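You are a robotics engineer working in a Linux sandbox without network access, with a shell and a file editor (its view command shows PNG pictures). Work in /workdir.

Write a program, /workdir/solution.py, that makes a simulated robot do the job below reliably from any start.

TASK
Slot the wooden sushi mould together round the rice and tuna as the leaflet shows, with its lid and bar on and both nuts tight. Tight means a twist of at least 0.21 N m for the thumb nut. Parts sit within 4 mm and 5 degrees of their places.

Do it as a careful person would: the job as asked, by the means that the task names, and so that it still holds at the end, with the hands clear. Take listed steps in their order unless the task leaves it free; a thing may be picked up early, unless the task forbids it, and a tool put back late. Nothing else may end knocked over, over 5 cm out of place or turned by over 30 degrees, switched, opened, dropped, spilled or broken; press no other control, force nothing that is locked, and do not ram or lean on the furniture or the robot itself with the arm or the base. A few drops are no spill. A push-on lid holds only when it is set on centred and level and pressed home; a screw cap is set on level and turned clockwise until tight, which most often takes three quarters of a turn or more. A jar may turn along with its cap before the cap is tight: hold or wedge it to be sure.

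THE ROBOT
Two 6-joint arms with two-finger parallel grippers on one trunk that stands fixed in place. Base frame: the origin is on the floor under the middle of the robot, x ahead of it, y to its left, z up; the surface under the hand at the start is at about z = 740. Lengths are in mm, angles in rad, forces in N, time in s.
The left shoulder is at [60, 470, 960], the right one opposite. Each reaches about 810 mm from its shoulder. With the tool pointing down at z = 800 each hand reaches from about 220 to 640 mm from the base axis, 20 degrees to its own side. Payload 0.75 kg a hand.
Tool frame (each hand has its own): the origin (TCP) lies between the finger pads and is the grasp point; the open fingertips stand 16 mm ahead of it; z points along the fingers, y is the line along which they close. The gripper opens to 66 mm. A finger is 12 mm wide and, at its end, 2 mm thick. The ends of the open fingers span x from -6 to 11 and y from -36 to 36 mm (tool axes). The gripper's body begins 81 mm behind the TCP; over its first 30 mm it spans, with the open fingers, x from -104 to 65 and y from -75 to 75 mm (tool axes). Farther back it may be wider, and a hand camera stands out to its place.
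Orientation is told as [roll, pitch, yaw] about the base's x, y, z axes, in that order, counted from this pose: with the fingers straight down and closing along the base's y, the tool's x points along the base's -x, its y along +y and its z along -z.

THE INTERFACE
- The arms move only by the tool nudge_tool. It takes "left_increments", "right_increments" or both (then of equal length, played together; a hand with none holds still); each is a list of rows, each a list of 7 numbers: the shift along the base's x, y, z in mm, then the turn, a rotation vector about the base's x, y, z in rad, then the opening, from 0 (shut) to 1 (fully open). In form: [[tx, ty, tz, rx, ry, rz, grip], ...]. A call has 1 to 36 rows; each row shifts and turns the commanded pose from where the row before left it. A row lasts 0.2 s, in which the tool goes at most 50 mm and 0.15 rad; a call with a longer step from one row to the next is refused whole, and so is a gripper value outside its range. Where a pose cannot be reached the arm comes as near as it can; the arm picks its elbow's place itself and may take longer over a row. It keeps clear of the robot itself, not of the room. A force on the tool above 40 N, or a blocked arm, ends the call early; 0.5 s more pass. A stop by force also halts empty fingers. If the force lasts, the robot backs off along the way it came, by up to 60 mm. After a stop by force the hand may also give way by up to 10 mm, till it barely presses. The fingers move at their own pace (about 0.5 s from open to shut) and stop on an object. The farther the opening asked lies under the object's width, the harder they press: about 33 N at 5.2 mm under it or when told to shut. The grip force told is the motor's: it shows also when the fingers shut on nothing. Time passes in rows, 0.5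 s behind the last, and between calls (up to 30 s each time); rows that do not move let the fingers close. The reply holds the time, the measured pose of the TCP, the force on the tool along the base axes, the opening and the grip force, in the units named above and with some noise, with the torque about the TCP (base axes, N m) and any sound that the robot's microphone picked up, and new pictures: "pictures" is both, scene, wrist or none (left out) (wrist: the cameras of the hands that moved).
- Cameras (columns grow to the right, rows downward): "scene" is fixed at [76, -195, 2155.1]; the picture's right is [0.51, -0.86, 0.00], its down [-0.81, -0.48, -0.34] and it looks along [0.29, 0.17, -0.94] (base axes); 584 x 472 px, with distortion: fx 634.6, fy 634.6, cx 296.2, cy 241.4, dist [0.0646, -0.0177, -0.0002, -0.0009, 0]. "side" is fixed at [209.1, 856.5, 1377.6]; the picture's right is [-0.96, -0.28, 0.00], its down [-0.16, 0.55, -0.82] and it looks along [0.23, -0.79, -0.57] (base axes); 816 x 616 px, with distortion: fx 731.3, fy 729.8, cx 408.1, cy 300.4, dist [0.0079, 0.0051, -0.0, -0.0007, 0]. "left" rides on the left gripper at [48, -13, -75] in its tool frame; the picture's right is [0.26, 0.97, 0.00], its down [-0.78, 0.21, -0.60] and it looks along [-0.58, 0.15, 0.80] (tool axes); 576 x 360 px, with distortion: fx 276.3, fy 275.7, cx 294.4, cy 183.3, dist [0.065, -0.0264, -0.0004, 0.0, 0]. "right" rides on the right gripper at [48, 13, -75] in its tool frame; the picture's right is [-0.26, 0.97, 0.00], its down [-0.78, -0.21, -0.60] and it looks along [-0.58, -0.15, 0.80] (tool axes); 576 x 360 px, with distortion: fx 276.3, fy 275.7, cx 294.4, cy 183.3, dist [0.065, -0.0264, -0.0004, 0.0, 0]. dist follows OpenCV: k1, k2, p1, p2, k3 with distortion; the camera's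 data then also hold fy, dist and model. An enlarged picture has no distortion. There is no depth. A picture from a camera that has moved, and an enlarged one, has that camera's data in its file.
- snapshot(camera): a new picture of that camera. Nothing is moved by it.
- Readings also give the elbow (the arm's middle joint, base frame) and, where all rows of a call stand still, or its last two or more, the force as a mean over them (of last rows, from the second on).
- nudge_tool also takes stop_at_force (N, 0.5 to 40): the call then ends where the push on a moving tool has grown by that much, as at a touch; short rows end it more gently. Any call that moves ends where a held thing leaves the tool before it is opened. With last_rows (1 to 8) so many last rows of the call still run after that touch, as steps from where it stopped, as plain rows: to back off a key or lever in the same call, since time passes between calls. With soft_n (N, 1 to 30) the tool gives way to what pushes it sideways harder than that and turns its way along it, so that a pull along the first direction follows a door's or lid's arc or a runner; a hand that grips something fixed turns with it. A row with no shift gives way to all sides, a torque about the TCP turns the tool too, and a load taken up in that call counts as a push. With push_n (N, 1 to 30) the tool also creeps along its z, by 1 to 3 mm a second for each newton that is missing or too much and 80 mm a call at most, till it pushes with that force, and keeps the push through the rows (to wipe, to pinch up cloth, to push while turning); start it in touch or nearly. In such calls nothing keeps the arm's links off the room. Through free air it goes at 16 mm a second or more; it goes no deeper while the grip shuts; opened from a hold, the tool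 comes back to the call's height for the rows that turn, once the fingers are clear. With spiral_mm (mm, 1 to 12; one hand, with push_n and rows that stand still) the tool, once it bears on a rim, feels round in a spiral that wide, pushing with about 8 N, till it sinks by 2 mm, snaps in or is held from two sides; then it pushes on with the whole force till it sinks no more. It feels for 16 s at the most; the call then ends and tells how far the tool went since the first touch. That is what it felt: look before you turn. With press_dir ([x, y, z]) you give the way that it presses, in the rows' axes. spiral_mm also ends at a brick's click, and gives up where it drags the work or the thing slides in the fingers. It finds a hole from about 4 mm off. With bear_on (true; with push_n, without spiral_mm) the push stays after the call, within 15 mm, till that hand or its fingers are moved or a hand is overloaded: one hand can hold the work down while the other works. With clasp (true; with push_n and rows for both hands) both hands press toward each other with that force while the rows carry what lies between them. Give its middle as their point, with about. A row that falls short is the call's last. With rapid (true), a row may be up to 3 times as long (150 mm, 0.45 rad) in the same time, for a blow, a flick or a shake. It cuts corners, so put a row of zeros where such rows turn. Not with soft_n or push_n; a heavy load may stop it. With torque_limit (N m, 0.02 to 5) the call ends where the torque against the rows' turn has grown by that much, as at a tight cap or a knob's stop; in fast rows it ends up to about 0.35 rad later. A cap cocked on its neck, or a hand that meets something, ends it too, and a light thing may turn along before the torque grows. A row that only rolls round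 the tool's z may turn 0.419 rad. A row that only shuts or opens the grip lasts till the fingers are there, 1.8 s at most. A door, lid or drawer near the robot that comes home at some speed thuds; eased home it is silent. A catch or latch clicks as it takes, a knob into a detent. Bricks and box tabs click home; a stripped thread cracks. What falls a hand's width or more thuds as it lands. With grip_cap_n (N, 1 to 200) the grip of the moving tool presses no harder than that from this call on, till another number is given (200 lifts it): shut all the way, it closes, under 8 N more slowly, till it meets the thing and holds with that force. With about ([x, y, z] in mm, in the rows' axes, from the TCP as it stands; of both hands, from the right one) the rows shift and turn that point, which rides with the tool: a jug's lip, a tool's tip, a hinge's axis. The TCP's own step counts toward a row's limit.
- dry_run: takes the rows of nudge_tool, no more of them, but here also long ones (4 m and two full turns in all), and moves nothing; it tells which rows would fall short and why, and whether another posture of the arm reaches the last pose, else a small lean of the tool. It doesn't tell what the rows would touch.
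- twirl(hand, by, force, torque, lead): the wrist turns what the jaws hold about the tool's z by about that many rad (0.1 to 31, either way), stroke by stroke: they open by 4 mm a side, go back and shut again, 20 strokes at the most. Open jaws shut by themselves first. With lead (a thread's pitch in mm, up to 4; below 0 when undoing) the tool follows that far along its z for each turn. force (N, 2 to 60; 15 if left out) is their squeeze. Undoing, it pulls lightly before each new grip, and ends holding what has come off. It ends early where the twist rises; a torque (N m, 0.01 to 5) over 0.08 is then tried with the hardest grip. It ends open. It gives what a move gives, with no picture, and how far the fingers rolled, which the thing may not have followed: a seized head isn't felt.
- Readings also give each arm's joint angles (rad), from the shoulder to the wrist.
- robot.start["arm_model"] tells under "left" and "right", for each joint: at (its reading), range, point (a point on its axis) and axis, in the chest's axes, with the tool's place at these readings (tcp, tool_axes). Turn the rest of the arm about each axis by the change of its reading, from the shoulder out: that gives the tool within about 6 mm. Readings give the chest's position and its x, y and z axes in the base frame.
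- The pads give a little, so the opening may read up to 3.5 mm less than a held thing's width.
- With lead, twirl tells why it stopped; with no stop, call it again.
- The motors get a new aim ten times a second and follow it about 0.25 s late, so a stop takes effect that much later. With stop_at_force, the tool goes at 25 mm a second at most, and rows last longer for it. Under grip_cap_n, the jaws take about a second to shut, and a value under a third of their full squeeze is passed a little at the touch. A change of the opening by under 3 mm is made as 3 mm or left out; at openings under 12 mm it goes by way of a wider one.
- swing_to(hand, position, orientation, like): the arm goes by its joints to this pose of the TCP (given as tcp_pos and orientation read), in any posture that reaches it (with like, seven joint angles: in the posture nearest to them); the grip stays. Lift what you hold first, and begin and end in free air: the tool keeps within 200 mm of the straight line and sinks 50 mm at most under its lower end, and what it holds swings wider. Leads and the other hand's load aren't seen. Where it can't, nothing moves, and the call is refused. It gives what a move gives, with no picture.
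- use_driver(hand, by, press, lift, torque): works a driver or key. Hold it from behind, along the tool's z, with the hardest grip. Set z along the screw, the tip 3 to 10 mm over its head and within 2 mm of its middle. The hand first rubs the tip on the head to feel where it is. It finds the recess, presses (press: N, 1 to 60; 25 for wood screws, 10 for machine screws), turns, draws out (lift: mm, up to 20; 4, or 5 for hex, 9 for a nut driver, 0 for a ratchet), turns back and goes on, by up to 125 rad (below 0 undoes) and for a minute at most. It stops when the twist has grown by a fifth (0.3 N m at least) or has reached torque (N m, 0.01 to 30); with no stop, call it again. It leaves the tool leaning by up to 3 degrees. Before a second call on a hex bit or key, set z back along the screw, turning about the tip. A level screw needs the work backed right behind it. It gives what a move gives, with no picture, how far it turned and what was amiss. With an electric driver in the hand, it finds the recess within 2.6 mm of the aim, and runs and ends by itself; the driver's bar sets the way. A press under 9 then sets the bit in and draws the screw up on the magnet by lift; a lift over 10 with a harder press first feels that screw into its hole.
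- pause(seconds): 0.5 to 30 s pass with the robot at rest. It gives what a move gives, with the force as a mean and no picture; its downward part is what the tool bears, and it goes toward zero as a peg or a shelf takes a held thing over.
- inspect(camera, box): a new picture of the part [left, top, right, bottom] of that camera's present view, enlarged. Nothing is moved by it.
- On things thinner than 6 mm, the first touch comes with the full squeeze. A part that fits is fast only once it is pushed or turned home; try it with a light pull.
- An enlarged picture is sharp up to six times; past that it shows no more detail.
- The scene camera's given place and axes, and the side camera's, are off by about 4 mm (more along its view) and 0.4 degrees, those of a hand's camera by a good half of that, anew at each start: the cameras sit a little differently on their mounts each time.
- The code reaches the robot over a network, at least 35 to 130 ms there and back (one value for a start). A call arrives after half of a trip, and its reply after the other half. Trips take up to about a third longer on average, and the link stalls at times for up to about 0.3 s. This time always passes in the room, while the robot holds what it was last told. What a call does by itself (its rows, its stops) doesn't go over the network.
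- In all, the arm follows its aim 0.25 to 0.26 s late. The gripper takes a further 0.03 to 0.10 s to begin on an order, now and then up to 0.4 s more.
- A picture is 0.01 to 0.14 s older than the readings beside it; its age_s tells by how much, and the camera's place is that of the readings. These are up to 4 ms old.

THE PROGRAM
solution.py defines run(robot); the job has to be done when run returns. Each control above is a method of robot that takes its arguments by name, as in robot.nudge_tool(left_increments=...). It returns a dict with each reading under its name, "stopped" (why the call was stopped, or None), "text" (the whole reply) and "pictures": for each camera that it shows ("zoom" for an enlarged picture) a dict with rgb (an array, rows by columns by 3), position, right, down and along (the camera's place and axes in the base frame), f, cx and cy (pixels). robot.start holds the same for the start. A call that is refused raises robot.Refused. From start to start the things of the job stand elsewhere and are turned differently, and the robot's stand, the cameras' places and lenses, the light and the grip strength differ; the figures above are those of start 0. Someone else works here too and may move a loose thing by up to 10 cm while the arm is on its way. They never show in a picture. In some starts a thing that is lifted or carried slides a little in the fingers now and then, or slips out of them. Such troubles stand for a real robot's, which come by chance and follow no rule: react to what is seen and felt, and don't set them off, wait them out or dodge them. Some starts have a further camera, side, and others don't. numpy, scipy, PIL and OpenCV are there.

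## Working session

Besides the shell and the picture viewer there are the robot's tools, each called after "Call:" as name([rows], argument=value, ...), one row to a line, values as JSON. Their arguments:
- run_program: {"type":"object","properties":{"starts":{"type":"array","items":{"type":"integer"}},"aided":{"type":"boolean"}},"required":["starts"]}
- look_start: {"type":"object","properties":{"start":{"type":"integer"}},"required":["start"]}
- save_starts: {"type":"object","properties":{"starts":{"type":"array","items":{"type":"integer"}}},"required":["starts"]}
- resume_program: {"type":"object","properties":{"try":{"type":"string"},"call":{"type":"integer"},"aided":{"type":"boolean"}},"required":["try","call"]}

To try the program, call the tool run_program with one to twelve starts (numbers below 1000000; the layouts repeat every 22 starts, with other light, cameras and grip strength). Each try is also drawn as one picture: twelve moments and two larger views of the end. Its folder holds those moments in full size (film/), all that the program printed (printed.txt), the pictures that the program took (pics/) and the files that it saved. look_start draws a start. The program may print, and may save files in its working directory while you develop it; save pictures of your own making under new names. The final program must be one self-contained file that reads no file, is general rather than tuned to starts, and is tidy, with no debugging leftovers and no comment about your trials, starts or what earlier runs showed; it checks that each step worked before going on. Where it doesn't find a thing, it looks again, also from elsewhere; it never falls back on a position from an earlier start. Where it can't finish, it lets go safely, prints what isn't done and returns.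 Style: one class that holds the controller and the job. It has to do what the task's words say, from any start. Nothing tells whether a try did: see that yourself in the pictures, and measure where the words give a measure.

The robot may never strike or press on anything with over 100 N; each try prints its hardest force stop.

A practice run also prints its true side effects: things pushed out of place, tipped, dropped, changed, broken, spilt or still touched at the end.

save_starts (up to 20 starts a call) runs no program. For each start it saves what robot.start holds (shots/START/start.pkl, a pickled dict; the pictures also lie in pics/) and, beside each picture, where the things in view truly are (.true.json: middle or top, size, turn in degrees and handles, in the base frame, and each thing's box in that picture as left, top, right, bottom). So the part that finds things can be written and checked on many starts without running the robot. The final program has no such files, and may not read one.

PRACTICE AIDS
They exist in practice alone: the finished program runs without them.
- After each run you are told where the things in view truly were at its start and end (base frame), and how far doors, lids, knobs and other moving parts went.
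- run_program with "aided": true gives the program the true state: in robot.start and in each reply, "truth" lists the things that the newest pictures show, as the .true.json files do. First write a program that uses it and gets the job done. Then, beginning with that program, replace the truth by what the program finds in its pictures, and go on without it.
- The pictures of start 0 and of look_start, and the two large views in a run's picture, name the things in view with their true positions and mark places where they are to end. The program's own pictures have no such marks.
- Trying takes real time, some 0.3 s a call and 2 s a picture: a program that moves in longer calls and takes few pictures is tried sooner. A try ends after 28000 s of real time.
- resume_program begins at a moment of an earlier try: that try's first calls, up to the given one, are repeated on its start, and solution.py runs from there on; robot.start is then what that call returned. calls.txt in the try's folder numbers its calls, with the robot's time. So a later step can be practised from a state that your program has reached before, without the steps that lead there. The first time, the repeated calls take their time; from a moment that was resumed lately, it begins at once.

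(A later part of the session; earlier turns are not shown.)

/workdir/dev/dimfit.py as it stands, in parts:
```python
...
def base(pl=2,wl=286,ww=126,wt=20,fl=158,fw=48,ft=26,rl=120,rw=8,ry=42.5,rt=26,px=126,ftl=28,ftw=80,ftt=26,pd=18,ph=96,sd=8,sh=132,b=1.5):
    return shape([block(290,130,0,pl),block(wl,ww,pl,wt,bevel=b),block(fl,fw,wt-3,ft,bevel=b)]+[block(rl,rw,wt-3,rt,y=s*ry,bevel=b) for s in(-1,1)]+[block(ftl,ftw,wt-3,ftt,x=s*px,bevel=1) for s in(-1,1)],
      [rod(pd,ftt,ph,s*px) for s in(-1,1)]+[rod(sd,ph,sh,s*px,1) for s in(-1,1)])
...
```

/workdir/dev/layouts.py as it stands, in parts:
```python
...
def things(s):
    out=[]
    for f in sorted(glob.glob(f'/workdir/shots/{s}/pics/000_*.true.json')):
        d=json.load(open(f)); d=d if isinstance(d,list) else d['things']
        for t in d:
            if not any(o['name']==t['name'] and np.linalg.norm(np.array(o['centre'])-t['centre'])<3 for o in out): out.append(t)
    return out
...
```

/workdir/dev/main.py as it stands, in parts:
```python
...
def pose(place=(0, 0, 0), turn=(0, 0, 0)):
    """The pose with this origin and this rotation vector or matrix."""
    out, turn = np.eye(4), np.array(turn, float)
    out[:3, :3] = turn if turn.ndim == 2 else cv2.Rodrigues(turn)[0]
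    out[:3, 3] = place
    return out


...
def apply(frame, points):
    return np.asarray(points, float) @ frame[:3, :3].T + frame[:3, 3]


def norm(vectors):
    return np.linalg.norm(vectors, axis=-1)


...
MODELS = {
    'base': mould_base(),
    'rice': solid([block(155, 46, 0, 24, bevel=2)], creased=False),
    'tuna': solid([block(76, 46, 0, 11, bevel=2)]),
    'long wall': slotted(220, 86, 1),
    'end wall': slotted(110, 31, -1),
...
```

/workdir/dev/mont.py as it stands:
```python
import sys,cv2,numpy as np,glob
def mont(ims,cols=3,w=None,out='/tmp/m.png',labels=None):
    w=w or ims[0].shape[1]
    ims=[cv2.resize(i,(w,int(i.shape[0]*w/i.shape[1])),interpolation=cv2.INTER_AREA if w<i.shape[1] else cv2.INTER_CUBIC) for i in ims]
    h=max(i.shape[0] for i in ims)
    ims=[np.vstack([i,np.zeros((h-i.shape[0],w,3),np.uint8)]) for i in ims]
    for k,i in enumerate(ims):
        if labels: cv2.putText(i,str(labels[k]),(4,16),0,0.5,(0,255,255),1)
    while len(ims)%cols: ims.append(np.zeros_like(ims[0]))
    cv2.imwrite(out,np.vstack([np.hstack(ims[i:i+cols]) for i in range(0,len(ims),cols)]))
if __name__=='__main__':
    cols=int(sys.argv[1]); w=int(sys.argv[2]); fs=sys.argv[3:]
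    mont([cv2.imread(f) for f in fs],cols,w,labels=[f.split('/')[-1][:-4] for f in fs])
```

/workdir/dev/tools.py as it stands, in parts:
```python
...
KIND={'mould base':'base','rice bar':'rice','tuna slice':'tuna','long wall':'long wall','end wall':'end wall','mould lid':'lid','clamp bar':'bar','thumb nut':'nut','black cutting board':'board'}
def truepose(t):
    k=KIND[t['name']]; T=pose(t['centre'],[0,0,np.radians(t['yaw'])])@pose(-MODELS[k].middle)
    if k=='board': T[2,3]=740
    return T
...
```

```bash
cd /workdir/dev; cat src/c_models.py src/d_estimate.py
```

```text
# ------------------------------------------------------------------ the parts (origin under the middle, x lengthwise)

POST, STUD_TOP = 126.0, 132.0


def slotted(length, slot, slot_side):
    """A wall with two cross slots, cut from above (slot_side 1) or from below (-1)."""
    spine, teeth = ((0, 24.5), (24.5, 50)) if slot_side > 0 else ((25.5, 50), (0, 25.5))
    tooth = length / 2 - slot - 6.6
    return solid([block(length, 12, *spine), block(2 * slot - 13.2, 12, *teeth)]
                 + [block(tooth, 12, *teeth, x=side * (length - tooth) / 2) for side in (-1, 1)])


def mould_base():
    pieces = [block(290, 130, 0, 2), block(288, 127, 2, 19.8, bevel=1.5), block(159, 49, 17, 28, bevel=1.5)]
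    for side in (-1, 1):
        pieces += [block(120, 10, 17, 27.5, y=43 * side, bevel=1.5), block(28, 80, 17, 27.3, x=POST * side, bevel=1),
                   rod(17, 27.3, 96, POST * side), rod(8, 96, STUD_TOP, POST * side, bevel=1)]
    return solid(pieces)


MODELS = {
    'base': mould_base(),
    'rice': solid([block(155, 46, 0, 24, bevel=2)], creased=False),
    'tuna': solid([block(76, 46, 0, 11, bevel=2)]),
    'long wall': slotted(220, 86, 1),
    'end wall': slotted(110, 31, -1),
    'lid': solid([block(157, 48, 0, 14, bevel=1.5), block(70, 24, 11, 32, bevel=1.5)]),
    'bar': solid([block(290, 26, 0, 14)], [rod(9.6, 0, 14, POST * side) for side in (-1, 1)]),
    'nut': solid([rod(30, 0, 16, bevel=1)], [rod(8, 0, 16)]),
    'board': solid([block(800, 300, 0, 9, bevel=2)]),
}


# ------------------------------------------------------------------ the arms

DOWN = np.diag([-1.0, 1.0, -1.0])
JOINTS = [0, 1, 3, 4, 5, 6]
FULL_GAP = 66.0
# How far each joint trails its command for friction, and the run it needs to slide evenly (rad).
FRICTION, RUN_UP = np.array([4, 16, 9, 6, 7, 6]) / 1000, 0.012
# What the model of the arm's errors leaves unexplained.
WANDER = spread(0.8, 0.15)
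FINGERTIP = np.array([3.8, 0.0, 15.7])
# Sections through a finger: tool z, least and greatest x, inner and outer face beyond half the gap.
FINGER = np.array([[15.7, -1.2, 8.7, 0.0, 1.8], [-22, -14.0, 15.9, 3.4, 19.2],
                   [-50, -24, 29, 6, 28], [-81, -27, 26, 6, 28]])
HAND_BODY = solid([block(70, 150, -115, -81, x=-10), block(70, 44, -150, -83, x=-69),
                   block(30, 54, -112, -81, x=50), block(70, 54, -215, -115, x=-5)])


@functools.lru_cache(maxsize=None)
def fingers(gap):
    """Both fingers at this opening."""
    return solid([wedge(np.array([[ends[z][1 + x], side * (gap / 2 + ends[z][3 + y]), ends[z][0]]
                                  for x, y, z in SIGNS.clip(0)]))
                  for ends in zip(FINGER, FINGER[1:]) for side in (-1, 1)], creased=False)


LINK = solid([block(90, 100, -45, 345)])


def forward(chain, angles):
    """The tool's pose, its steps per joint turn (in its own axes), and the joints' places."""
    frame, axes, places = np.eye(4), [], []
    for axis, point, turn in zip(chain.axes, chain.points, angles - chain.home):
        axes.append(frame[:3, :3] @ axis)
        places.append(apply(frame, point))
        rotation = cv2.Rodrigues(axis * turn)[0]
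        frame = frame @ pose(point - rotation @ point, rotation)
    frame, axes, places = frame @ chain.tool, np.array(axes), np.array(places)
    return frame, np.r_[(np.cross(axes, frame[:3, 3] - places) @ frame[:3, :3]).T, (axes @ frame[:3, :3]).T], places


def solve(chain, frame, angles=None):
    """The joint angles that bring the tool to the pose, or as near as they can."""
    angles = (chain.home if angles is None else angles).copy()
    scale = np.repeat((1.0, 200.0), 3)
    for _ in range(40):
        reached, jacobian, _ = forward(chain, angles)
        jacobian = jacobian * scale[:, None]
        step = np.linalg.solve(jacobian.T @ jacobian + np.eye(6), jacobian.T @ (offset(reached, frame) * scale))
        angles += step * min(1.0, 0.4 / (np.abs(step).max() + 1e-12))
        angles[2] = max(angles[2], chain.limits[2, 0])
        if np.abs(step).max() < 1e-5:
            break
    angles[5] = wrap(angles[5])
    return angles


# ------------------------------------------------------------------ the controller and the job

class MouldBuilder:
    """Assembles the sushi mould.

    One Kalman filter holds the poses of all parts and cameras and the errors of the arms' joints.
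    Every picture corrects it through the parts' edges, and every move is planned from it.
    """

    def __init__(self, robot):
        self.robot, self.reply = robot, robot.start
        self.random = np.random.default_rng(0)
        self.state, self.doubt = np.zeros(0), np.zeros((0, 0))
        self.parts = []
        self.left, self.right = self.arms = [self.add_arm(name) for name in ('left', 'right')]
        self.scene = self.add_camera('scene', None, spread((3, 3, 6), 0.3))

    # -------------------------------------------------------------- what is known

    def add_unknowns(self, doubt):
        slot = slice(len(self.state), len(self.state) + len(doubt))
        self.state, self.doubt = np.r_[self.state, np.zeros(len(doubt))], np.pad(self.doubt, (0, len(doubt)))
        self.doubt[slot, slot] = doubt
        return slot

    def add_node(self, name, parent, rest, doubt, **more):
        return Record(slot=self.add_unknowns(doubt), name=name, parent=parent, rest=rest, chain=None, **more)

    def add_camera(self, name, arm, doubt):
        lens = make_view(self.robot.start['pictures'][name])
        return self.add_node(name, arm, inverse(arm.reading) @ lens.frame if arm else lens.frame, doubt, lens=lens)

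    def add_arm(self, name):
        model = self.reply['arm_model'][name]
        home, points, axes, limits = (np.array(model[key])[JOINTS] for key in ('at', 'point', 'axis', 'range'))
        shoulder = points[1]
        stand = self.add_node('stand', None, pose(shoulder + self.reply['chest position']), spread(4, 0.4))
        arm = self.add_node(name, stand, np.eye(4), WANDER, side=np.sign(shoulder[1]), grip=1.0, held=None)
        tool = pose(model['tcp'] - shoulder, Rotation.from_matrix(np.transpose(model['tool_axes'])).as_matrix())
        arm.chain = Record(home=home, points=points - shoulder, axes=unit(axes), limits=limits, tool=tool)
        arm.bias = self.add_unknowns(np.diag([0.02, 0.02, 0.02, 0.05, 0.05, 0.04]) ** 2)
        self.read(arm)
        arm.command, arm.trim, arm.way = arm.angles, np.zeros(6), np.zeros(6)
        arm.camera = self.add_camera(name, arm, spread(2.2, 0.25))
        return arm

    def add_part(self, kind, frame, doubt):
        part = self.add_node(kind, None, frame, doubt, model=MODELS[kind], goal=None)
        self.parts.append(part)
        return part

    def read(self, arm, reading=None):
        """Takes over the arm's readings from the last reply, or this pose as it is read."""
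        if reading is None:
            turn = Rotation.from_euler('xyz', self.reply[arm.name + '_orientation']).as_matrix()
            reading = pose(self.reply[arm.name + '_tcp_pos'], turn @ DOWN)
            arm.angles = np.array(self.reply[arm.name + '_joint angles'])[JOINTS]
            arm.gap = self.reply[arm.name + '_finger_gap']
        arm.reading, arm.angles = reading, solve(arm.chain, inverse(arm.parent.rest) @ reading, arm.angles)

    def locate(self, node):
        """A node's pose, and how it steps (in its own axes) with each unknown."""
        if node is None:
            return np.eye(4), np.zeros((6, len(self.state)))
        frame, steps = self.locate(node.parent)
        if node.chain:
            tool, jacobian, _ = forward(node.chain, node.angles + self.state[node.bias])
            frame, steps = frame @ tool, carried(tool) @ steps
            steps[:, node.bias] += jacobian
        own = moved(node.rest, self.state[node.slot])
        steps = carried(own) @ steps
        steps[:, node.slot] += np.eye(6)
        return frame @ own, steps

    def where(self, node):
        return self.locate(node)[0]

    def relation(self, one, two):
        """The second node's pose in the frame of the first, and its steps."""
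        (first, first_steps), (second, second_steps) = self.locate(one), self.locate(two)
        frame = inverse(first) @ second
        return frame, second_steps - carried(frame) @ first_steps

    def loosen(self, node, doubt):
        self.doubt[node.slot, node.slot] += doubt

    def attach(self, part, parent):
        """From now on the part moves with this parent."""
        change = np.eye(len(self.state))
        part.rest, change[part.slot] = self.relation(parent, part)
        part.parent, self.state[part.slot] = parent, 0
        self.doubt = change @ self.doubt @ change.T

    def relations(self, camera, parts):
        frames, steps = zip(*(self.relation(camera, part) for part in parts))
        return frames, np.concatenate(steps)

    def correct(self, camera, parts, fit, doubt):
        """Takes fitted poses into the filter; doubt is what the fit started from."""
        steps, before = self.relations(camera, parts)[1], self.state
        gain = self.doubt @ steps.T @ np.linalg.inv(doubt)
        for _ in range(3):
            miss = np.concatenate([offset(*pair) for pair in zip(self.relations(camera, parts)[0], fit.frames)])
            self.state = before + gain @ (miss + steps @ (self.state - before))
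        doubt = self.doubt + gain @ (fit.doubt - doubt) @ gain.T
        self.doubt = (doubt + doubt.T) / 2

    # -------------------------------------------------------------- looking

    def arm_solids(self, arm):
        """The fingers, the hand's body and the links as (solid, pose)."""
        hand = self.where(arm)
        places = apply(self.where(arm.parent), forward(arm.chain, arm.angles + self.state[arm.bias])[2])
        solids = [(fingers(round(arm.gap)), hand), (HAND_BODY, hand)]
        for start, end in (places[[1, 2]], places[[2, 4]]):
            along = unit(end - start)
            side = unit(np.cross(along, Z) + 1e-6 * Y)
            solids.append((LINK, pose(start, np.c_[np.cross(side, along), side, along])))
        return solids

    def blockers(self, camera):
        """What may hide an edge from this camera: (owner, solid, inverse pose, margin)."""
        found = [(part, part.model, self.where(part), -0.2) for part in self.parts if part.name != 'board']
        for arm in self.arms:
            solids = self.arm_solids(arm)
            found += [(arm, *solids[0], 1.2)] if arm is camera.parent else [(arm, *each, 4.0) for each in solids]
        return [(owner, model, inverse(frame), margin) for owner, model, frame, margin in found]

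    def visible_edges(self, view, camera, part, blockers):
        """The part's edges that this picture should show, some pixels apart."""
        frame, eye = self.relation(camera, part)[0], self.where(camera)[:3, 3]
        edges = outline(part.model, inverse(frame)[:3, 3])
        edges = edges[in_picture(view, apply(frame, edges[:, :3]))]
        ends = [project(view, apply(frame, edges[:, :3] + reach * edges[:, 3:6])) for reach in (0, SPACING)]
        edges = edges[np.diff(np.cumsum(norm(ends[1] - ends[0])) // 5, prepend=0) > 0]
        for owner, model, back, margin in blockers:
            points = apply(self.where(part), edges[:, :3])
            if owner is not part:
                edges = edges[~hides(model, apply(back, eye), apply(back, points + 2 * unit(eye - points)), margin)]
        return edges

    def match(self, view, camera, parts, edges):
        """Fits these parts together; takes in those that the picture bears out, and returns them."""
        while parts:
            frames, steps = self.relations(camera, parts)
            doubt = steps @ self.doubt @ steps.T + block_diag(*[spread(0.1, 0.05)] * len(parts))
            fit = fit_edges(view, frames, edges, doubt, self.random)
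            self.note(view, camera, parts, frames, edges, fit)
            good = fit.support > 0.45
            if good.all():
                self.correct(camera, parts, fit, doubt)
                break
            parts, edges = (list(itertools.compress(each, good)) for each in (parts, edges))
        return parts

    def examine(self, view, camera, parts):
        """Fits all of these parts that show well enough; returns those found, and those missed."""
        blockers = self.blockers(camera)
        edges = [self.visible_edges(view, camera, part, blockers) for part in parts]
        shown = [len(each) >= 15 for each in edges]
        parts, edges = (list(itertools.compress(each, shown)) for each in (parts, edges))
        found = self.match(view, camera, parts, edges)
        return found, [part for part in parts if part not in found]

    def find_fingertips(self, arm, view):
        """Learns how the camera sits on the open hand."""
        tips = self.add_node('fingertips', arm, np.eye(4), spread(0.05, 0.01), model=fingers(FULL_GAP))
        edges = self.visible_edges(view, arm.camera, tips, [])
        return self.match(view, arm.camera, [tips], [edges[edges[:, 2] > -15]])

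    def note(self, *a):
        pass

    def photograph(self, camera, points=None):
        """A new picture, enlarged round these points."""
        lens = camera.lens
        middle, half = lens.size / 2, lens.size / 2
        if points is not None:
            pixels = project(lens, apply(inverse(self.where(camera)), points)).clip(0, lens.size)
            half = half * np.clip((np.ptp(pixels, axis=0) / lens.size).max() + 0.03, 1 / 6, 1)
            middle = ((pixels.min(0) + pixels.max(0)) / 2).clip(half, lens.size - half)
        box = [int(each) for each in (*(middle - half), *(middle + half))]
        view = make_view(self.robot.inspect(camera=camera.name, box=box)['pictures']['zoom'])
        if camera.parent:
            self.read(camera.parent, view.frame @ inverse(camera.rest))
        return view

    def corners(self, parts):
        return np.concatenate([apply(self.where(part), part.model.middle + SIGNS * part.model.size / 2)
                               for part in parts])

    def look(self, camera, around=None):
        """Corrects all parts by a new picture; returns those found and those missed."""
        view = self.photograph(camera, self.corners(around) if around else None)
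        return self.examine(view, camera, self.parts)
```

```bash
cd /workdir/dev; cat src/e_motion.py tools.py exp1.py build.py
```

```text
    # -------------------------------------------------------------- moving

    def aim(self, arm, hand, near=None):
        """The joint readings at which the hand truly has this pose."""
        local = inverse(self.where(arm.parent)) @ hand @ inverse(moved(arm.rest, self.state[arm.slot]))
        return solve(arm.chain, local, near) - self.state[arm.bias]

    def take(self, reply):
        """Takes in a move's reply; the farther a hand has gone, the less is known of its place."""
        self.reply = reply
        for arm in self.arms:
            before = arm.reading
            self.read(arm)
            kept = np.exp(-norm(offset(before, arm.reading) * np.repeat((1, 150), 3)) / 400)
            self.state[arm.slot] *= kept
            self.doubt[arm.slot] *= kept
            self.doubt[:, arm.slot] *= kept
            self.loosen(arm, (1 - kept ** 2) * WANDER)

    def send(self, commands, **options):
        """Plays joint commands, given by the arm's name, as rows. False if the call was stopped."""
        rows = {}
        for arm in self.arms:
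            if arm.name in commands:
                frames = [forward(arm.chain, angles)[0] for angles in [arm.command, *commands[arm.name]]]
                rows[arm.name + '_increments'] = [
                    np.r_[end[:3, 3] - start[:3, 3], rotvec(end @ inverse(start)), arm.grip].tolist()
                    for start, end in zip(frames, frames[1:])]
        self.take(self.robot.nudge_tool(**rows, **options))
        for arm in self.arms:
            if arm.name in commands:
                arm.command = commands[arm.name][-1]
        if 'commanded pose is now the measured one' in self.reply['text']:
            for arm in self.arms:
                if arm.name in commands:
                    arm.command = arm.angles
        return not self.reply['stopped']

    def commands(self, arm, path):
        """The commands that take the joints along the path in spite of their sag and friction."""
        commands, last = [], arm.angles
        for angles in path:
            going = np.abs(angles - last) > 0.001
            arm.way, last = np.where(going, np.sign(angles - last), arm.way), np.where(going, angles, last)
            commands.append(angles + arm.trim + arm.way * FRICTION)
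        return commands

    def follow(self, arm, path, free=True, **options):
        """Takes the joints along a path. In free air the miss at its end tells how the arm sags."""
        commands = self.commands(arm, path)
        for first in range(0, len(commands), 36):
            if not self.send({arm.name: commands[first:first + 36]}, **options):
                return False
        if free:
            arm.trim = arm.trim + (path[-1] - arm.angles).clip(-0.03, 0.03)
        return True

    def line(self, arm, start, end, pace):
        """Joint angles from one set to another, with the hand's height changing evenly; pace is in mm a row."""
        first, last = (forward(arm.chain, angles)[0] for angles in (start, end))
        swing = np.abs(end - start)
        count = int(max(norm(last[:3, 3] - first[:3, 3]) / pace, swing @ (0.6, 0.5, 0.5, 1, 0.7, 1) * 300 / pace)) + 1
        path = []
        for share in np.arange(1, count) / count:
            angles = start + share * (end - start)
            frame = forward(arm.chain, angles)[0]
            frame[2, 3] = first[2, 3] + share * (last[2, 3] - first[2, 3])
            path.append(solve(arm.chain, frame, angles))
        return [*path, end]

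    def go(self, arm, *hands, pace=25.0, **options):
        """Moves the hand through these true poses."""
        path = [arm.angles]
        for hand in hands:
            path += self.line(arm, path[-1], self.aim(arm, hand), pace)
        return self.follow(arm, path[1:], **options)

    def glide(self, arm, hand, lead):
        """Comes to a pose from a little way off, slowly and with every joint sliding, which lands best."""
        end = self.aim(arm, hand)
        run = end - self.aim(arm, pose(lead) @ hand, end)
        way = np.where(np.abs(run) > 0.002, np.sign(run), (1, 1, 1, -1, 1, 1))
        start = end - way * np.maximum(np.abs(run), RUN_UP)
        path = self.line(arm, arm.angles, start, 12.0)
        count = max(10, round(norm(lead) / 3))
        return self.follow(arm, [*path, start, *np.linspace(start, end, count + 1)[1:]])

    def set_grip(self, arm, gap, cap=200):
        arm.grip = float(np.clip(gap / FULL_GAP, 0, 1))
        self.send({arm.name: [arm.command] * (2 if gap else 8)}, grip_cap_n=cap)
import sys; sys.path.insert(0,'/workdir/dev')
from main import *
from mont import mont
import pickle,time,os
np.set_printoptions(precision=2,suppress=True,linewidth=170)
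KIND={'mould base':'base','rice bar':'rice','tuna slice':'tuna','long wall':'long wall','end wall':'end wall','mould lid':'lid','clamp bar':'bar','thumb nut':'nut','black cutting board':'board'}
def truepose(t):
    k=KIND[t['name']]; T=pose(t['centre'],[0,0,np.radians(t['yaw'])])@pose(-MODELS[k].middle)
    if k=='board': T[2,3]=740
    return T
def dots(im,px,cols,k):
    for u,c in zip((px+.5)*k-.5,cols):
        if abs(u).max()<1e4: cv2.circle(im,(int(u[0]*16),int(u[1]*16)),int(11*k),c,-1,cv2.LINE_AA,4)
def canvas(v,k=1.5): return cv2.resize(v.rgb[:,:,::-1],None,fx=k,fy=k,interpolation=cv2.INTER_CUBIC)
def drawfit(im,v,edges,fit,k=1.5):
    dots(im,np.concatenate([project(v,apply(f,e[:,:3])) for f,e in zip(fit.frames,edges)]),[(0,255,0) if f>.35 else (255,0,255) for f in fit.found],k)
def deg(x): x=np.array(x,float); x[...,3:]*=57.3; return x
def lifted(T,dz): return pose(Z*dz)@T
def down(yaw,p=(0,0,0)): return pose(p,Z*yaw)@pose(turn=DOWN)
class Logged(MouldBuilder):
    n=0; im=None; verbose=True
    def log(self,*a):
        with open('log.txt','a') as f: print(f"[{self.reply.get('time',0):.0f}]",*a,file=f)
    def flush(self):
        if self.im is not None:
            os.makedirs('fit',exist_ok=True); cv2.imwrite(f'fit/{self.n:03d}_{self.cam}.jpg',self.im); self.log('  pic',self.n,self.cam,*self.txt); self.im=None
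    def photograph(self,camera,points=None):
        self.flush(); v=super().photograph(camera,points); self.n+=1; self.im=canvas(v); self.cam=camera.name; self.txt=[]; return v
    def note(self,view,camera,parts,frames,edges,fit):
        if self.im is None: return
        drawfit(self.im,view,edges,fit); self.txt+=[f'{p.name[:3]}{s*100:.0f}/{len(e)}' for p,s,e in zip(parts,fit.support,edges)]+['|']
    def look(self,*a,**k):
        r=super().look(*a,**k); self.flush(); return r
    def take(self,reply):
        super().take(reply)
        if reply['stopped']: self.log('STOP',reply['stopped'][:200])
        for k in reply:
            if 'sound' in k or 'heard' in k: self.log('SOUND',reply[k])
    def from_truth(self):
        for t in self.robot.start['truth']:
            if t['name'] in KIND: self.add_part(KIND[t['name']],truepose(t),spread(1.5,(t['tilt']+.5,t['tilt']+.5,.6)))
        self.base=self.kind('base')[0]
    def kind(self,k): return [p for p in self.parts if p.name==k]
    def film(self,P,half=80,cam='side'):
        c=self.robot.start['pictures'][cam]; v=make_view(c); p=apply(inverse(v.frame),P); u=project(v,p); h=half*v.f/p[2]
        self.robot.inspect(camera=cam,box=[int(u[0]-h*1.32),int(u[1]-h),int(u[0]+h*1.32),int(u[1]+h)])
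from tools import *
def view_pose(b,arm,target,azimuth,elevation,distance,above=0.2):
    d=-np.array([np.cos(azimuth)*np.cos(elevation),np.sin(azimuth)*np.cos(elevation),np.sin(elevation)])
    cam=arm.camera.rest; ray=cam[:3,:3]@unit(np.array([0,-above,1.]))
    R=Rotation.align_vectors([d,unit(np.cross(Z,d))],[ray,Y],weights=[100,1])[0].as_matrix()
    return pose(target-d*distance-R@cam[:3,3],R)
def grasp(x,z,pitch,flip): return pose([x,0,z],Z*np.pi*flip)@pose(turn=Y*pitch)@pose(turn=DOWN)@pose(-FINGERTIP)
def miss(b,part,goal):
    P=part.model.middle+SIGNS*part.model.size/2; T=inverse(goal)@b.where(part); return np.abs(apply(T,P)-P).max(0),deg(offset(goal,b.where(part)))
def pick(b,arm,part,G,gap,cap):
    other=b.arms[arm is b.left]
    H=lambda dz:lifted(b.where(part)@G,dz)
    b.set_grip(arm,66); T=H(0); T[2,3]=960; b.go(arm,lifted(b.where(arm),960-b.where(arm)[2,3]),T)
    b.go(arm,H(100)); b.look(arm.camera); b.set_grip(arm,gap); b.glide(arm,H(35),Z*25); b.look(arm.camera)
    for i in range(4):
        b.glide(arm,H(0),Z*30); e=offset(H(0),b.where(arm)); b.log('grasp err',deg(e))
        if np.abs(e[:3]).max()<1.3: break
    b.look(arm.camera); b.log('grasp err after look',deg(offset(H(0),b.where(arm)))); b.film(b.where(arm)[:3,3],60)
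    b.set_grip(arm,0,cap); b.log('closed',arm.gap,b.reply[arm.name+'_gripper_force'])
    b.attach(part,arm); b.loosen(part,spread(1.5,1.5)); b.look(arm.camera); b.log('in hand',deg(offset(inverse(G),b.relation(arm,part)[0])))
    b.go(arm,lifted(b.where(arm),40),pace=5); b.loosen(part,spread(1,2)); b.look(arm.camera); b.log('lifted',arm.gap,deg(offset(inverse(G),b.relation(arm,part)[0]))); b.film(b.where(arm)[:3,3],80)
def place(b,arm,part,goal,hover,lead,gap,over=3):
    other=b.arms[arm is b.left]
    goal_w=lambda dz:b.where(b.base)@pose(Z*dz)@goal
    H=lambda dz:goal_w(dz)@inverse(b.relation(arm,part)[0])
    T=H(0); T[2,3]=970; b.go(arm,lifted(b.where(arm),970-b.where(arm)[2,3]),T,pose(lead)@H(hover+10)); b.loosen(part,spread(.5,1))
    def looks(): b.look(arm.camera); b.look(other.camera,[b.base,part])
    looks(); b.log('carried',deg(offset(b.G,inverse(b.relation(arm,part)[0]))))
    for i in range(7):
        b.glide(arm,H(hover),lead); m0=miss(b,part,goal_w(hover))
        b.log('hover',*m0)
        if i==0 or m0[0][:2].max()<.8:
            looks(); m=miss(b,part,goal_w(hover)); b.log(' looked',*m)
            if m[0][:2].max()<.8: break
    b.film(goal_w(20)[:3,3],110)
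    b.go(arm,H(-over),pace=2,free=False); b.log('down (before look)',*miss(b,part,goal_w(0)),b.reply[arm.name+'_contact_force']); b.loosen(part,spread(1,1)); looks(); b.log('down',*miss(b,part,goal_w(0)))
    b.attach(part,b.base); b.set_grip(arm,gap); b.go(arm,lifted(b.where(arm),70),pace=6); b.set_grip(arm,66); b.loosen(part,spread(1,1)); looks(); b.log('RELEASED',part.name,*miss(b,part,goal_w(0))); b.film(goal_w(20)[:3,3],110)
def watch(b,arm):
    B=b.where(b.base); T=view_pose(b,arm,apply(B,[0,0,40]),arm.side*1.75,.58,430); b.log('watch',T[:3,3],T[:3,2])
    b.go(arm,lifted(b.where(arm),970-b.where(arm)[2,3]),lifted(T,970-T[2,3]),T)
def choose(b,arm,part,goal,x,z,pitch):
    # pitch the wrist toward the own shoulder at the goal
    best=None
    for flip in(0,1):
        for sym in(0,1):
            for sg in(1,-1):
                G=grasp(x,z,pitch*sg,flip); g=goal@pose(turn=Z*np.pi*sym); c=0
                for T in(b.where(part)@G,b.where(b.base)@g@G):
                    q=b.aim(arm,T); r=norm(apply(T,-199.7*Z)-arm.parent.rest[:3,3]); c+=max(0,r-560)+10*abs(q[5])**2+1000*(abs(q[5])>2.8)
                if best is None or c<best[0]: best=(c,G,g)
    b.log('plan',part.name,best[0]); b.G=best[1]; return best[1:]
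def start(robot):
    b=Logged(robot); b.from_truth()
    for arm in b.arms: b.go(arm,down(0,[340,arm.side*400,1000]))
    b.look(b.scene,[b.base])
    for arm in b.arms:
        v=b.photograph(arm.camera); b.find_fingertips(arm,v); b.flush()
        for az,t in((2.0,apply(b.where(b.base),[0,0,20])),(2.9,[430,arm.side*250,760]),(1.2,[450,arm.side*200,760])):
            b.go(arm,view_pose(b,arm,np.array(t),arm.side*az,1.0,360)); b.look(arm.camera)
        b.log(arm.name,b.state[arm.bias]*57.3,deg(b.state[arm.parent.slot]),deg(b.state[arm.camera.slot]),'trim',arm.trim*1e3)
        watch(b,arm)
    return b
def run(robot):
    b=start(robot); L,R=b.arms
    for part,goal,z,pitch in[(b.kind('rice')[0],pose([0,0,28]),10,.1),(b.kind('tuna')[0],pose([38.5,0,52]),3,.2),(b.kind('tuna')[1],pose([-38.5,0,52]),3,.0)]:
        G,g=choose(b,L,part,goal,0,z,pitch); pick(b,L,part,G,66,4); place(b,L,part,g,5,Z*25,58)
    watch(b,L)
    for part,y in zip(b.kind('long wall'),(31,-31)):
        G,g=choose(b,R,part,pose([0,y,20]),0,42.5,.25); pick(b,R,part,G,30,200); place(b,R,part,g,12,b.where(b.base)[:3,:3]@[0,y/31*6,37],18)
    b.flush()
import glob,sys
open('/workdir/dev/main.py','w').write(''.join(open(f).read() for f in sorted(glob.glob('/workdir/dev/src/*.py'))))
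```

```bash
cd /workdir; ls runs | tail -20; ls runs/013_start5 runs/013_start5/fit | head -80; cat dev/layouts.py dev/mont.py dev/offl1.py
```

```text
003_start0
004_start0
005_start0
006_start7
007_start11
007_start21
007_start5
007_start6
008_start7
009_start7
010_start7
011_start7
012_start0
012_start11
012_start5
012_start7
013_start5
014_start5
runs/013_start5:
calls.txt
film
film.png
fit
log.txt
pics
printed.txt
solution.py

runs/013_start5/fit:
001_scene.jpg
002_left.jpg
003_left.jpg
004_left.jpg
005_left.jpg
006_right.jpg
007_right.jpg
008_right.jpg
009_right.jpg
010_left.jpg
011_left.jpg
012_left.jpg
013_left.jpg
014_left.jpg
015_left.jpg
016_right.jpg
017_left.jpg
018_right.jpg
019_left.jpg
020_right.jpg
021_left.jpg
022_right.jpg
023_left.jpg
024_right.jpg
025_left.jpg
026_right.jpg
027_left.jpg
028_left.jpg
029_left.jpg
030_left.jpg
031_left.jpg
032_left.jpg
033_right.jpg
034_left.jpg
035_right.jpg
036_left.jpg
037_right.jpg
038_left.jpg
039_right.jpg
040_left.jpg
041_right.jpg
042_left.jpg
043_left.jpg
044_left.jpg
045_left.jpg
046_left.jpg
047_left.jpg
048_right.jpg
049_left.jpg
050_right.jpg
051_left.jpg
052_right.jpg
053_left.jpg
054_right.jpg
055_right.jpg
056_right.jpg
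057_right.jpg
058_right.jpg
059_right.jpg
060_right.jpg
061_left.jpg
062_right.jpg
063_left.jpg
import sys; sys.path.insert(0,'/workdir/dev')
import json,glob,numpy as np,cv2
from mont import mont
DIM={'mould base':(290,130),'long wall':(220,12),'end wall':(110,12),'mould lid':(157,48),'clamp bar':(290,26),'thumb nut':(30,30),'rice bar':(155,46),'tuna slice':(76,46),'black cutting board':(800,300)}
COL={'mould base':(120,200,230),'long wall':(150,220,250),'end wall':(40,120,230),'mould lid':(100,230,200),'clamp bar':(40,60,150),'thumb nut':(0,220,255),'rice bar':(255,255,255),'tuna slice':(0,0,255),'black cutting board':(70,70,70)}
def things(s):
    out=[]
    for f in sorted(glob.glob(f'/workdir/shots/{s}/pics/000_*.true.json')):
        d=json.load(open(f)); d=d if isinstance(d,list) else d['things']
        for t in d:
            if not any(o['name']==t['name'] and np.linalg.norm(np.array(o['centre'])-t['centre'])<3 for o in out): out.append(t)
    return out
if __name__=='__main__':
    ims=[]
    for s in range(22):
        im=np.full((270,480,3),20,np.uint8); P=lambda x,y:(int(240-y*.4),int(310-x*.4))
        cv2.line(im,P(180,600),P(180,-600),(200,200,200),1)
        for y in(470,-470): cv2.circle(im,P(60,y),int(590*.4),(90,60,60),1)
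        for t in sorted(things(s),key=lambda t:'board' not in t['name']):
            if t['name'] not in DIM: continue
            l,w=DIM[t['name']]; a=np.radians(t['yaw']); c=np.array(t['centre'][:2]); R=np.array([[np.cos(a),-np.sin(a)],[np.sin(a),np.cos(a)]])
            pts=np.array([P(*(c+R@[i*l/2,j*w/2])) for i,j in((1,1),(1,-1),(-1,-1),(-1,1))]); cv2.fillPoly(im,[pts],COL[t['name']],cv2.LINE_AA)
        ims.append(im)
    mont(ims,4,labels=list(range(22)))
import sys,cv2,numpy as np,glob
def mont(ims,cols=3,w=None,out='/tmp/m.png',labels=None):
    w=w or ims[0].shape[1]
    ims=[cv2.resize(i,(w,int(i.shape[0]*w/i.shape[1])),interpolation=cv2.INTER_AREA if w<i.shape[1] else cv2.INTER_CUBIC) for i in ims]
    h=max(i.shape[0] for i in ims)
    ims=[np.vstack([i,np.zeros((h-i.shape[0],w,3),np.uint8)]) for i in ims]
    for k,i in enumerate(ims):
        if labels: cv2.putText(i,str(labels[k]),(4,16),0,0.5,(0,255,255),1)
    while len(ims)%cols: ims.append(np.zeros_like(ims[0]))
    cv2.imwrite(out,np.vstack([np.hstack(ims[i:i+cols]) for i in range(0,len(ims),cols)]))
if __name__=='__main__':
    cols=int(sys.argv[1]); w=int(sys.argv[2]); fs=sys.argv[3:]
    mont([cv2.imread(f) for f in fs],cols,w,labels=[f.split('/')[-1][:-4] for f in fs])
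from tools import *
s=int(sys.argv[1]); st,L=pickle.load(open(f'/workdir/runs/012_start{s}/log.pkl','rb'))
class B(MouldBuilder):
    def note(self,view,camera,parts,frames,edges,fit):
        drawfit(self.im,view,edges,fit); self.txt+=[f'{p.name[:3]}{s*100:.0f}/{len(e)}' for p,s,e in zip(parts,fit.support,edges)]+['|']
b=B(Record(start=st)); b.side=b.add_camera('side',None,spread((3,3,6),.3))
for t in st['truth']:
    if t['name'] in KIND: b.add_part(KIND[t['name']],truepose(t),spread(.6,(t['tilt']+.3,t['tilt']+.3,.4)))
ims=[];D={'left':[],'right':[]}; t0=time.time()
for l in L:
    cam={'scene':b.scene,'side':b.side,'left':b.left.camera,'right':b.right.camera}[l[0]]; b.reply=l[1]
    for a in b.arms: b.read(a)
    v=make_view(l[2]); b.im=canvas(v); b.txt=[]; a=cam.parent
    if a:
        b.read(a,v.frame@inverse(cam.rest)); b.state[a.slot]=0; b.doubt[a.slot,:]=0; b.doubt[:,a.slot]=0; b.loosen(a,spread(3,.8))
        if not D[a.name]: b.find_fingertips(a,v)
    ok,miss=b.examine(v,cam,b.parts)
    if a:
        T,S=b.locate(a); D[a.name].append((a.angles.copy(),a.reading,T,S@b.doubt@S.T,l[4],len(ok)))
    if len(sys.argv)>2: print(len(ims),l[0],*b.txt,deg(b.state[a.slot]) if a else '')
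    ims.append(b.im)
print(time.time()-t0,'s')
for a in b.arms: print(a.name,'bias',b.state[a.bias]*57.3,'mount',deg(b.state[a.camera.slot]))
print('scene',deg(b.state[b.scene.slot]))
pickle.dump((D,[a.chain for a in b.arms]),open(f'/tmp/D{s}.pkl','wb'))
os.makedirs('/tmp/o',exist_ok=True)
for i,im in enumerate(ims): cv2.imwrite(f'/tmp/o/{i:03d}.jpg',im)
```

View /workdir/start0/pics/000_scene.png

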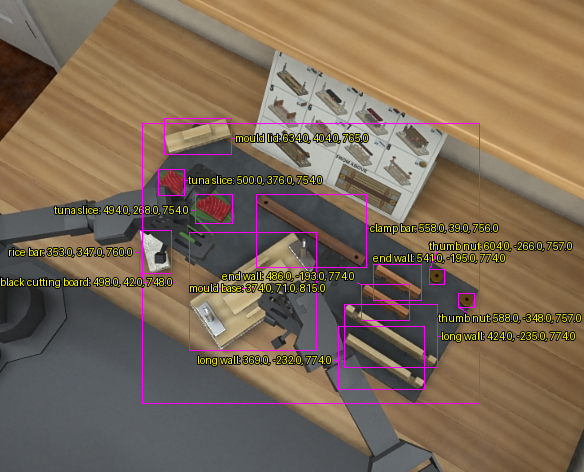

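View /workdir/start0/pics/000_side.png

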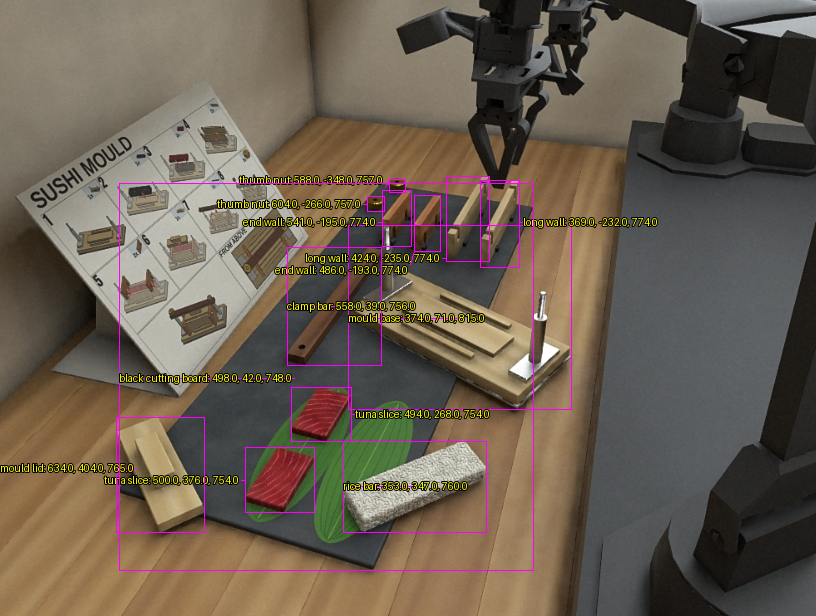

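```bash
cd /workdir/runs/013_start5; python ../../dev/mont.py 3 560 fit/010_left.jpg fit/013_left.jpg fit/017_left.jpg fit/018_right.jpg fit/033_right.jpg fit/034_left.jpg fit/057_right.jpg fit/060_right.jpg fit/063_left.jpg; grep -v pic log.txt | tail -30 | cut -c1-170
```

```text
[186] hover [0.95 0.59 1.29] [ 0.91 -0.47  0.98  0.23 -0.33 -0.11]
[189] hover [0.59 0.3  0.94] [-0.48  0.12 -0.87  0.06  0.06  0.27]
[189]  looked [0.6  0.27 1.09] [-0.45  0.02 -1.02  0.09  0.05  0.38]
[192] down (before look) [0.66 0.61 1.75] [ 0.56 -0.44 -1.52  0.04 -0.33 -0.24] [-6.0, 8.0, 4.4]
[192] down [0.32 0.59 1.34] [-0.11  0.22 -0.92 -0.57 -0.28 -0.4 ]
[198] RELEASED tuna [0.25 0.6  0.56] [ 0.11  0.38 -0.14  0.26 -0.48 -0.33]
[198] plan tuna 15.808112899907826
[218] grasp err [-0.75 -0.15  0.79 -0.24  0.02 -0.2 ]
[218] grasp err after look [-0.63 -0.23  0.58 -0.25 -0.04 -0.18]
[222] closed 44.6 3.2
[222] in hand [ 2.45  0.1   0.21 -0.53  0.63 -0.31]
[224] lifted 44.6 [ 2.55  0.12 -0.22 -0.35  0.49 -0.42]
[234] carried [ 2.86  0.1   0.54  0.65 -1.19 -0.12]
[238] hover [0.16 0.96 2.26] [-0.03 -0.83 -1.99 -0.2  -0.29  0.19]
[238]  looked [0.23 0.6  1.88] [-0.11 -0.43 -1.78 -0.03 -0.13  0.25]
[240] down (before look) [0.64 1.03 0.99] [-0.6  -0.96 -0.73 -0.29  0.22 -0.11] [-8.8, 10.8, 7.1]
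[240] down [1.92 0.57 0.53] [-1.85 -0.45 -0.19 -0.14  0.44 -0.19]
[246] RELEASED tuna [2.66 0.87 0.49] [-2.63 -0.72 -0.03  0.5   0.39 -0.08]
[246] watch [351.03 302.15 986.38] [-0.   -0.54 -0.84]
[256] plan long wall 44.95096173649135
[271] grasp err [-0.09 -1.86 -0.56  0.35 -0.2   0.49]
[275] grasp err [ 1.3  -0.01  0.32  0.14  0.06 -0.23]
[279] grasp err [-1.21 -0.19  0.34 -0.29  0.14  0.01]
[279] grasp err after look [-2.21 -0.75  1.09 -0.28  0.07 -0.03]
[282] closed 10.9 33.0
[282] in hand [ 1.32  0.27  0.55  0.22 -1.05 -0.17]
[286] lifted 10.9 [ 0.98  0.11  0.83  0.15 -1.35 -0.34]
[296] carried [-2.26  0.04  1.88 -0.14 -0.45  0.04]
[297] hover [ 19.6    5.34 113.66] [ 19.32  -2.86 113.14  -1.7    0.16   1.29]
[297]  looked [ 19.37   4.53 113.16] [ 19.04  -1.83 112.62  -1.41   0.18   1.41]
```

View /tmp/m.png

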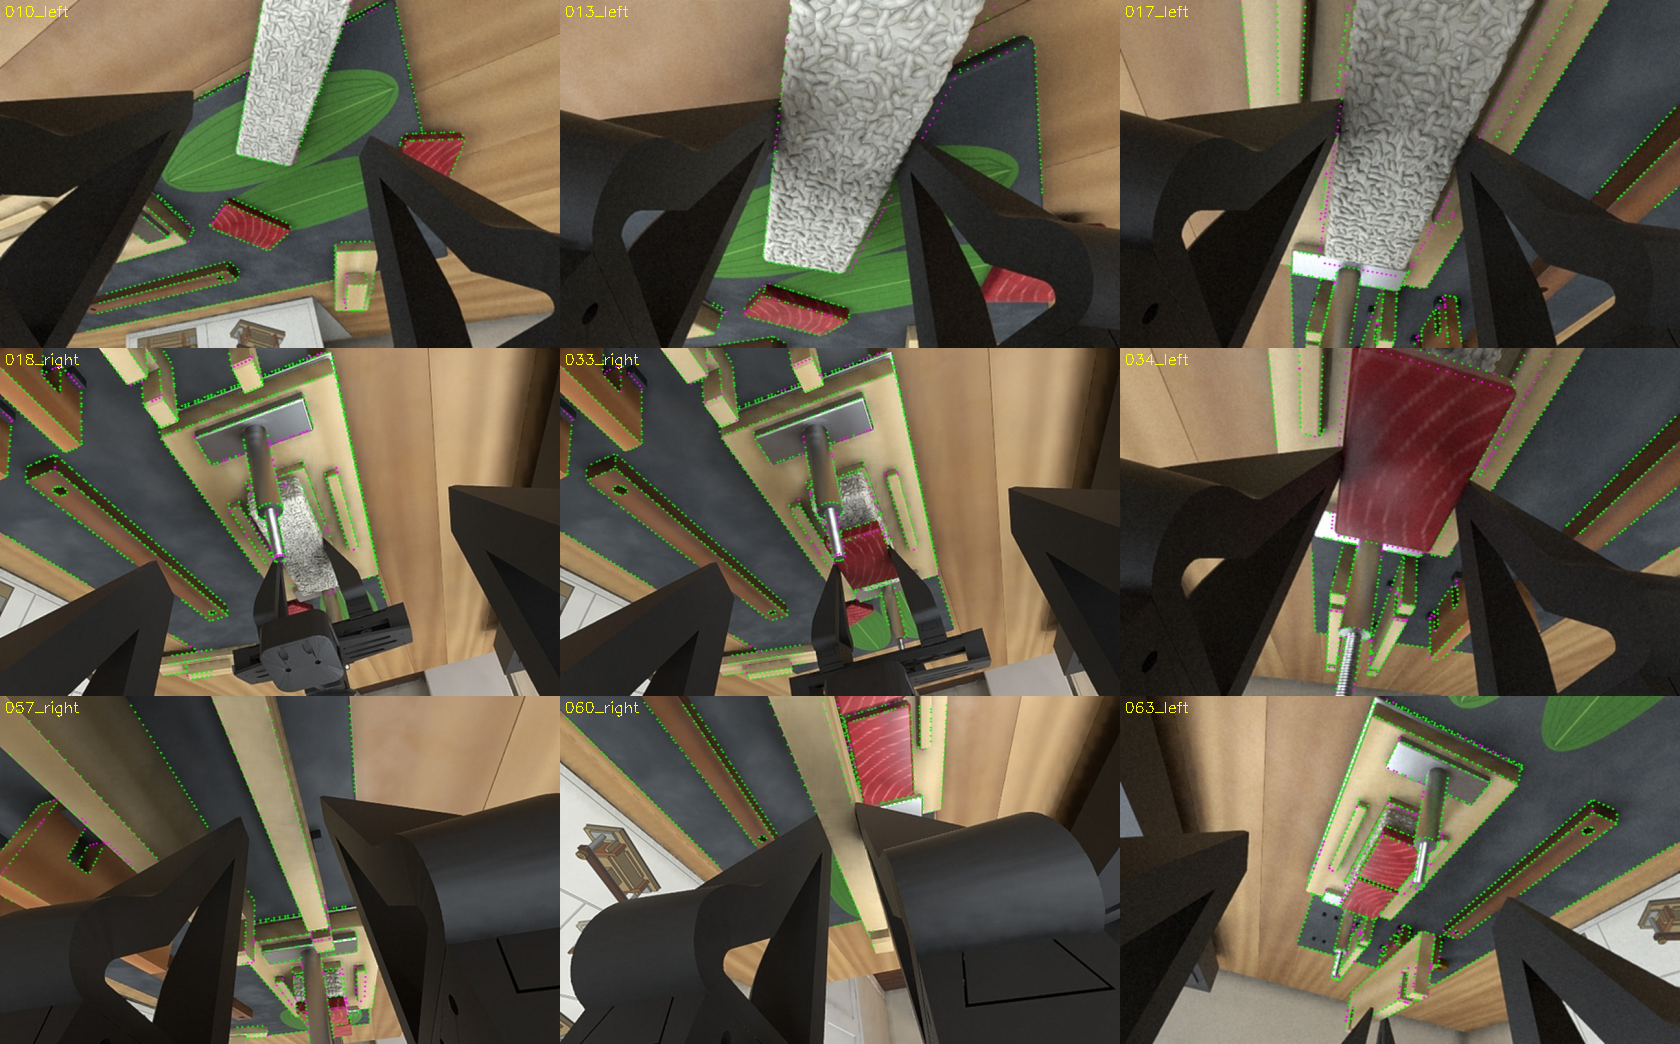

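```bash
cd /workdir/dev; cat > /tmp/r.py <<'E'
from tools import *
from layouts import things
OFF={'rice':20,'tuna':0,'long wall':30,'end wall':20,'lid':15,'bar':40,'nut':0}
for s in range(22):
    row=[]
    for t in things(s):
        k=KIND.get(t['name'])
        if k in OFF:
            T=truepose(t); best=[]
            for pmax,omax in((0.3,OFF[k]),(0.7,max(OFF[k],MODELS[k].size[0]/2-20 if k!='lid' else 25))):
                r=[]
                for y in(470,-470):
                    for p in np.linspace(-pmax,pmax,5):
                        for x in(-omax,0,omax):
                            for az in (np.arange(0,3.14,.3) if k=='nut' else [0]):
                                w=apply(T@pose(turn=Z*az),[x+215*np.sin(p),0,MODELS[k].high[2]-8+215*np.cos(p)]); r.append(norm(w-[60,y,960]))
                best.append(min(r))
            if best[0]>570: row.append(f"{k}({t['centre'][0]:.0f},{t['centre'][1]:.0f},{t['yaw']:.0f}) {best[0]:.0f}/{best[1]:.0f}")
        if k=='base': b=f"base({t['centre'][0]:.0f},{t['centre'][1]:.0f},{t['yaw']:.0f})"
    print(s,b,*row)
E
PYTHONPATH=. python /tmp/r.py; grep -n "out of reach" ../runs/013_start5/*.txt | cut -c1-500 | head -3; python layouts.py
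```

```text
Traceback (most recent call last):
  File "/tmp/r.py", line 1, in <module>
    from tools import *
  File "/workdir/dev/tools.py", line 2, in <module>
    from main import *
  File "/workdir/dev/main.py", line 5, in <module>
    import cv2
ModuleNotFoundError: No module named 'cv2'
```

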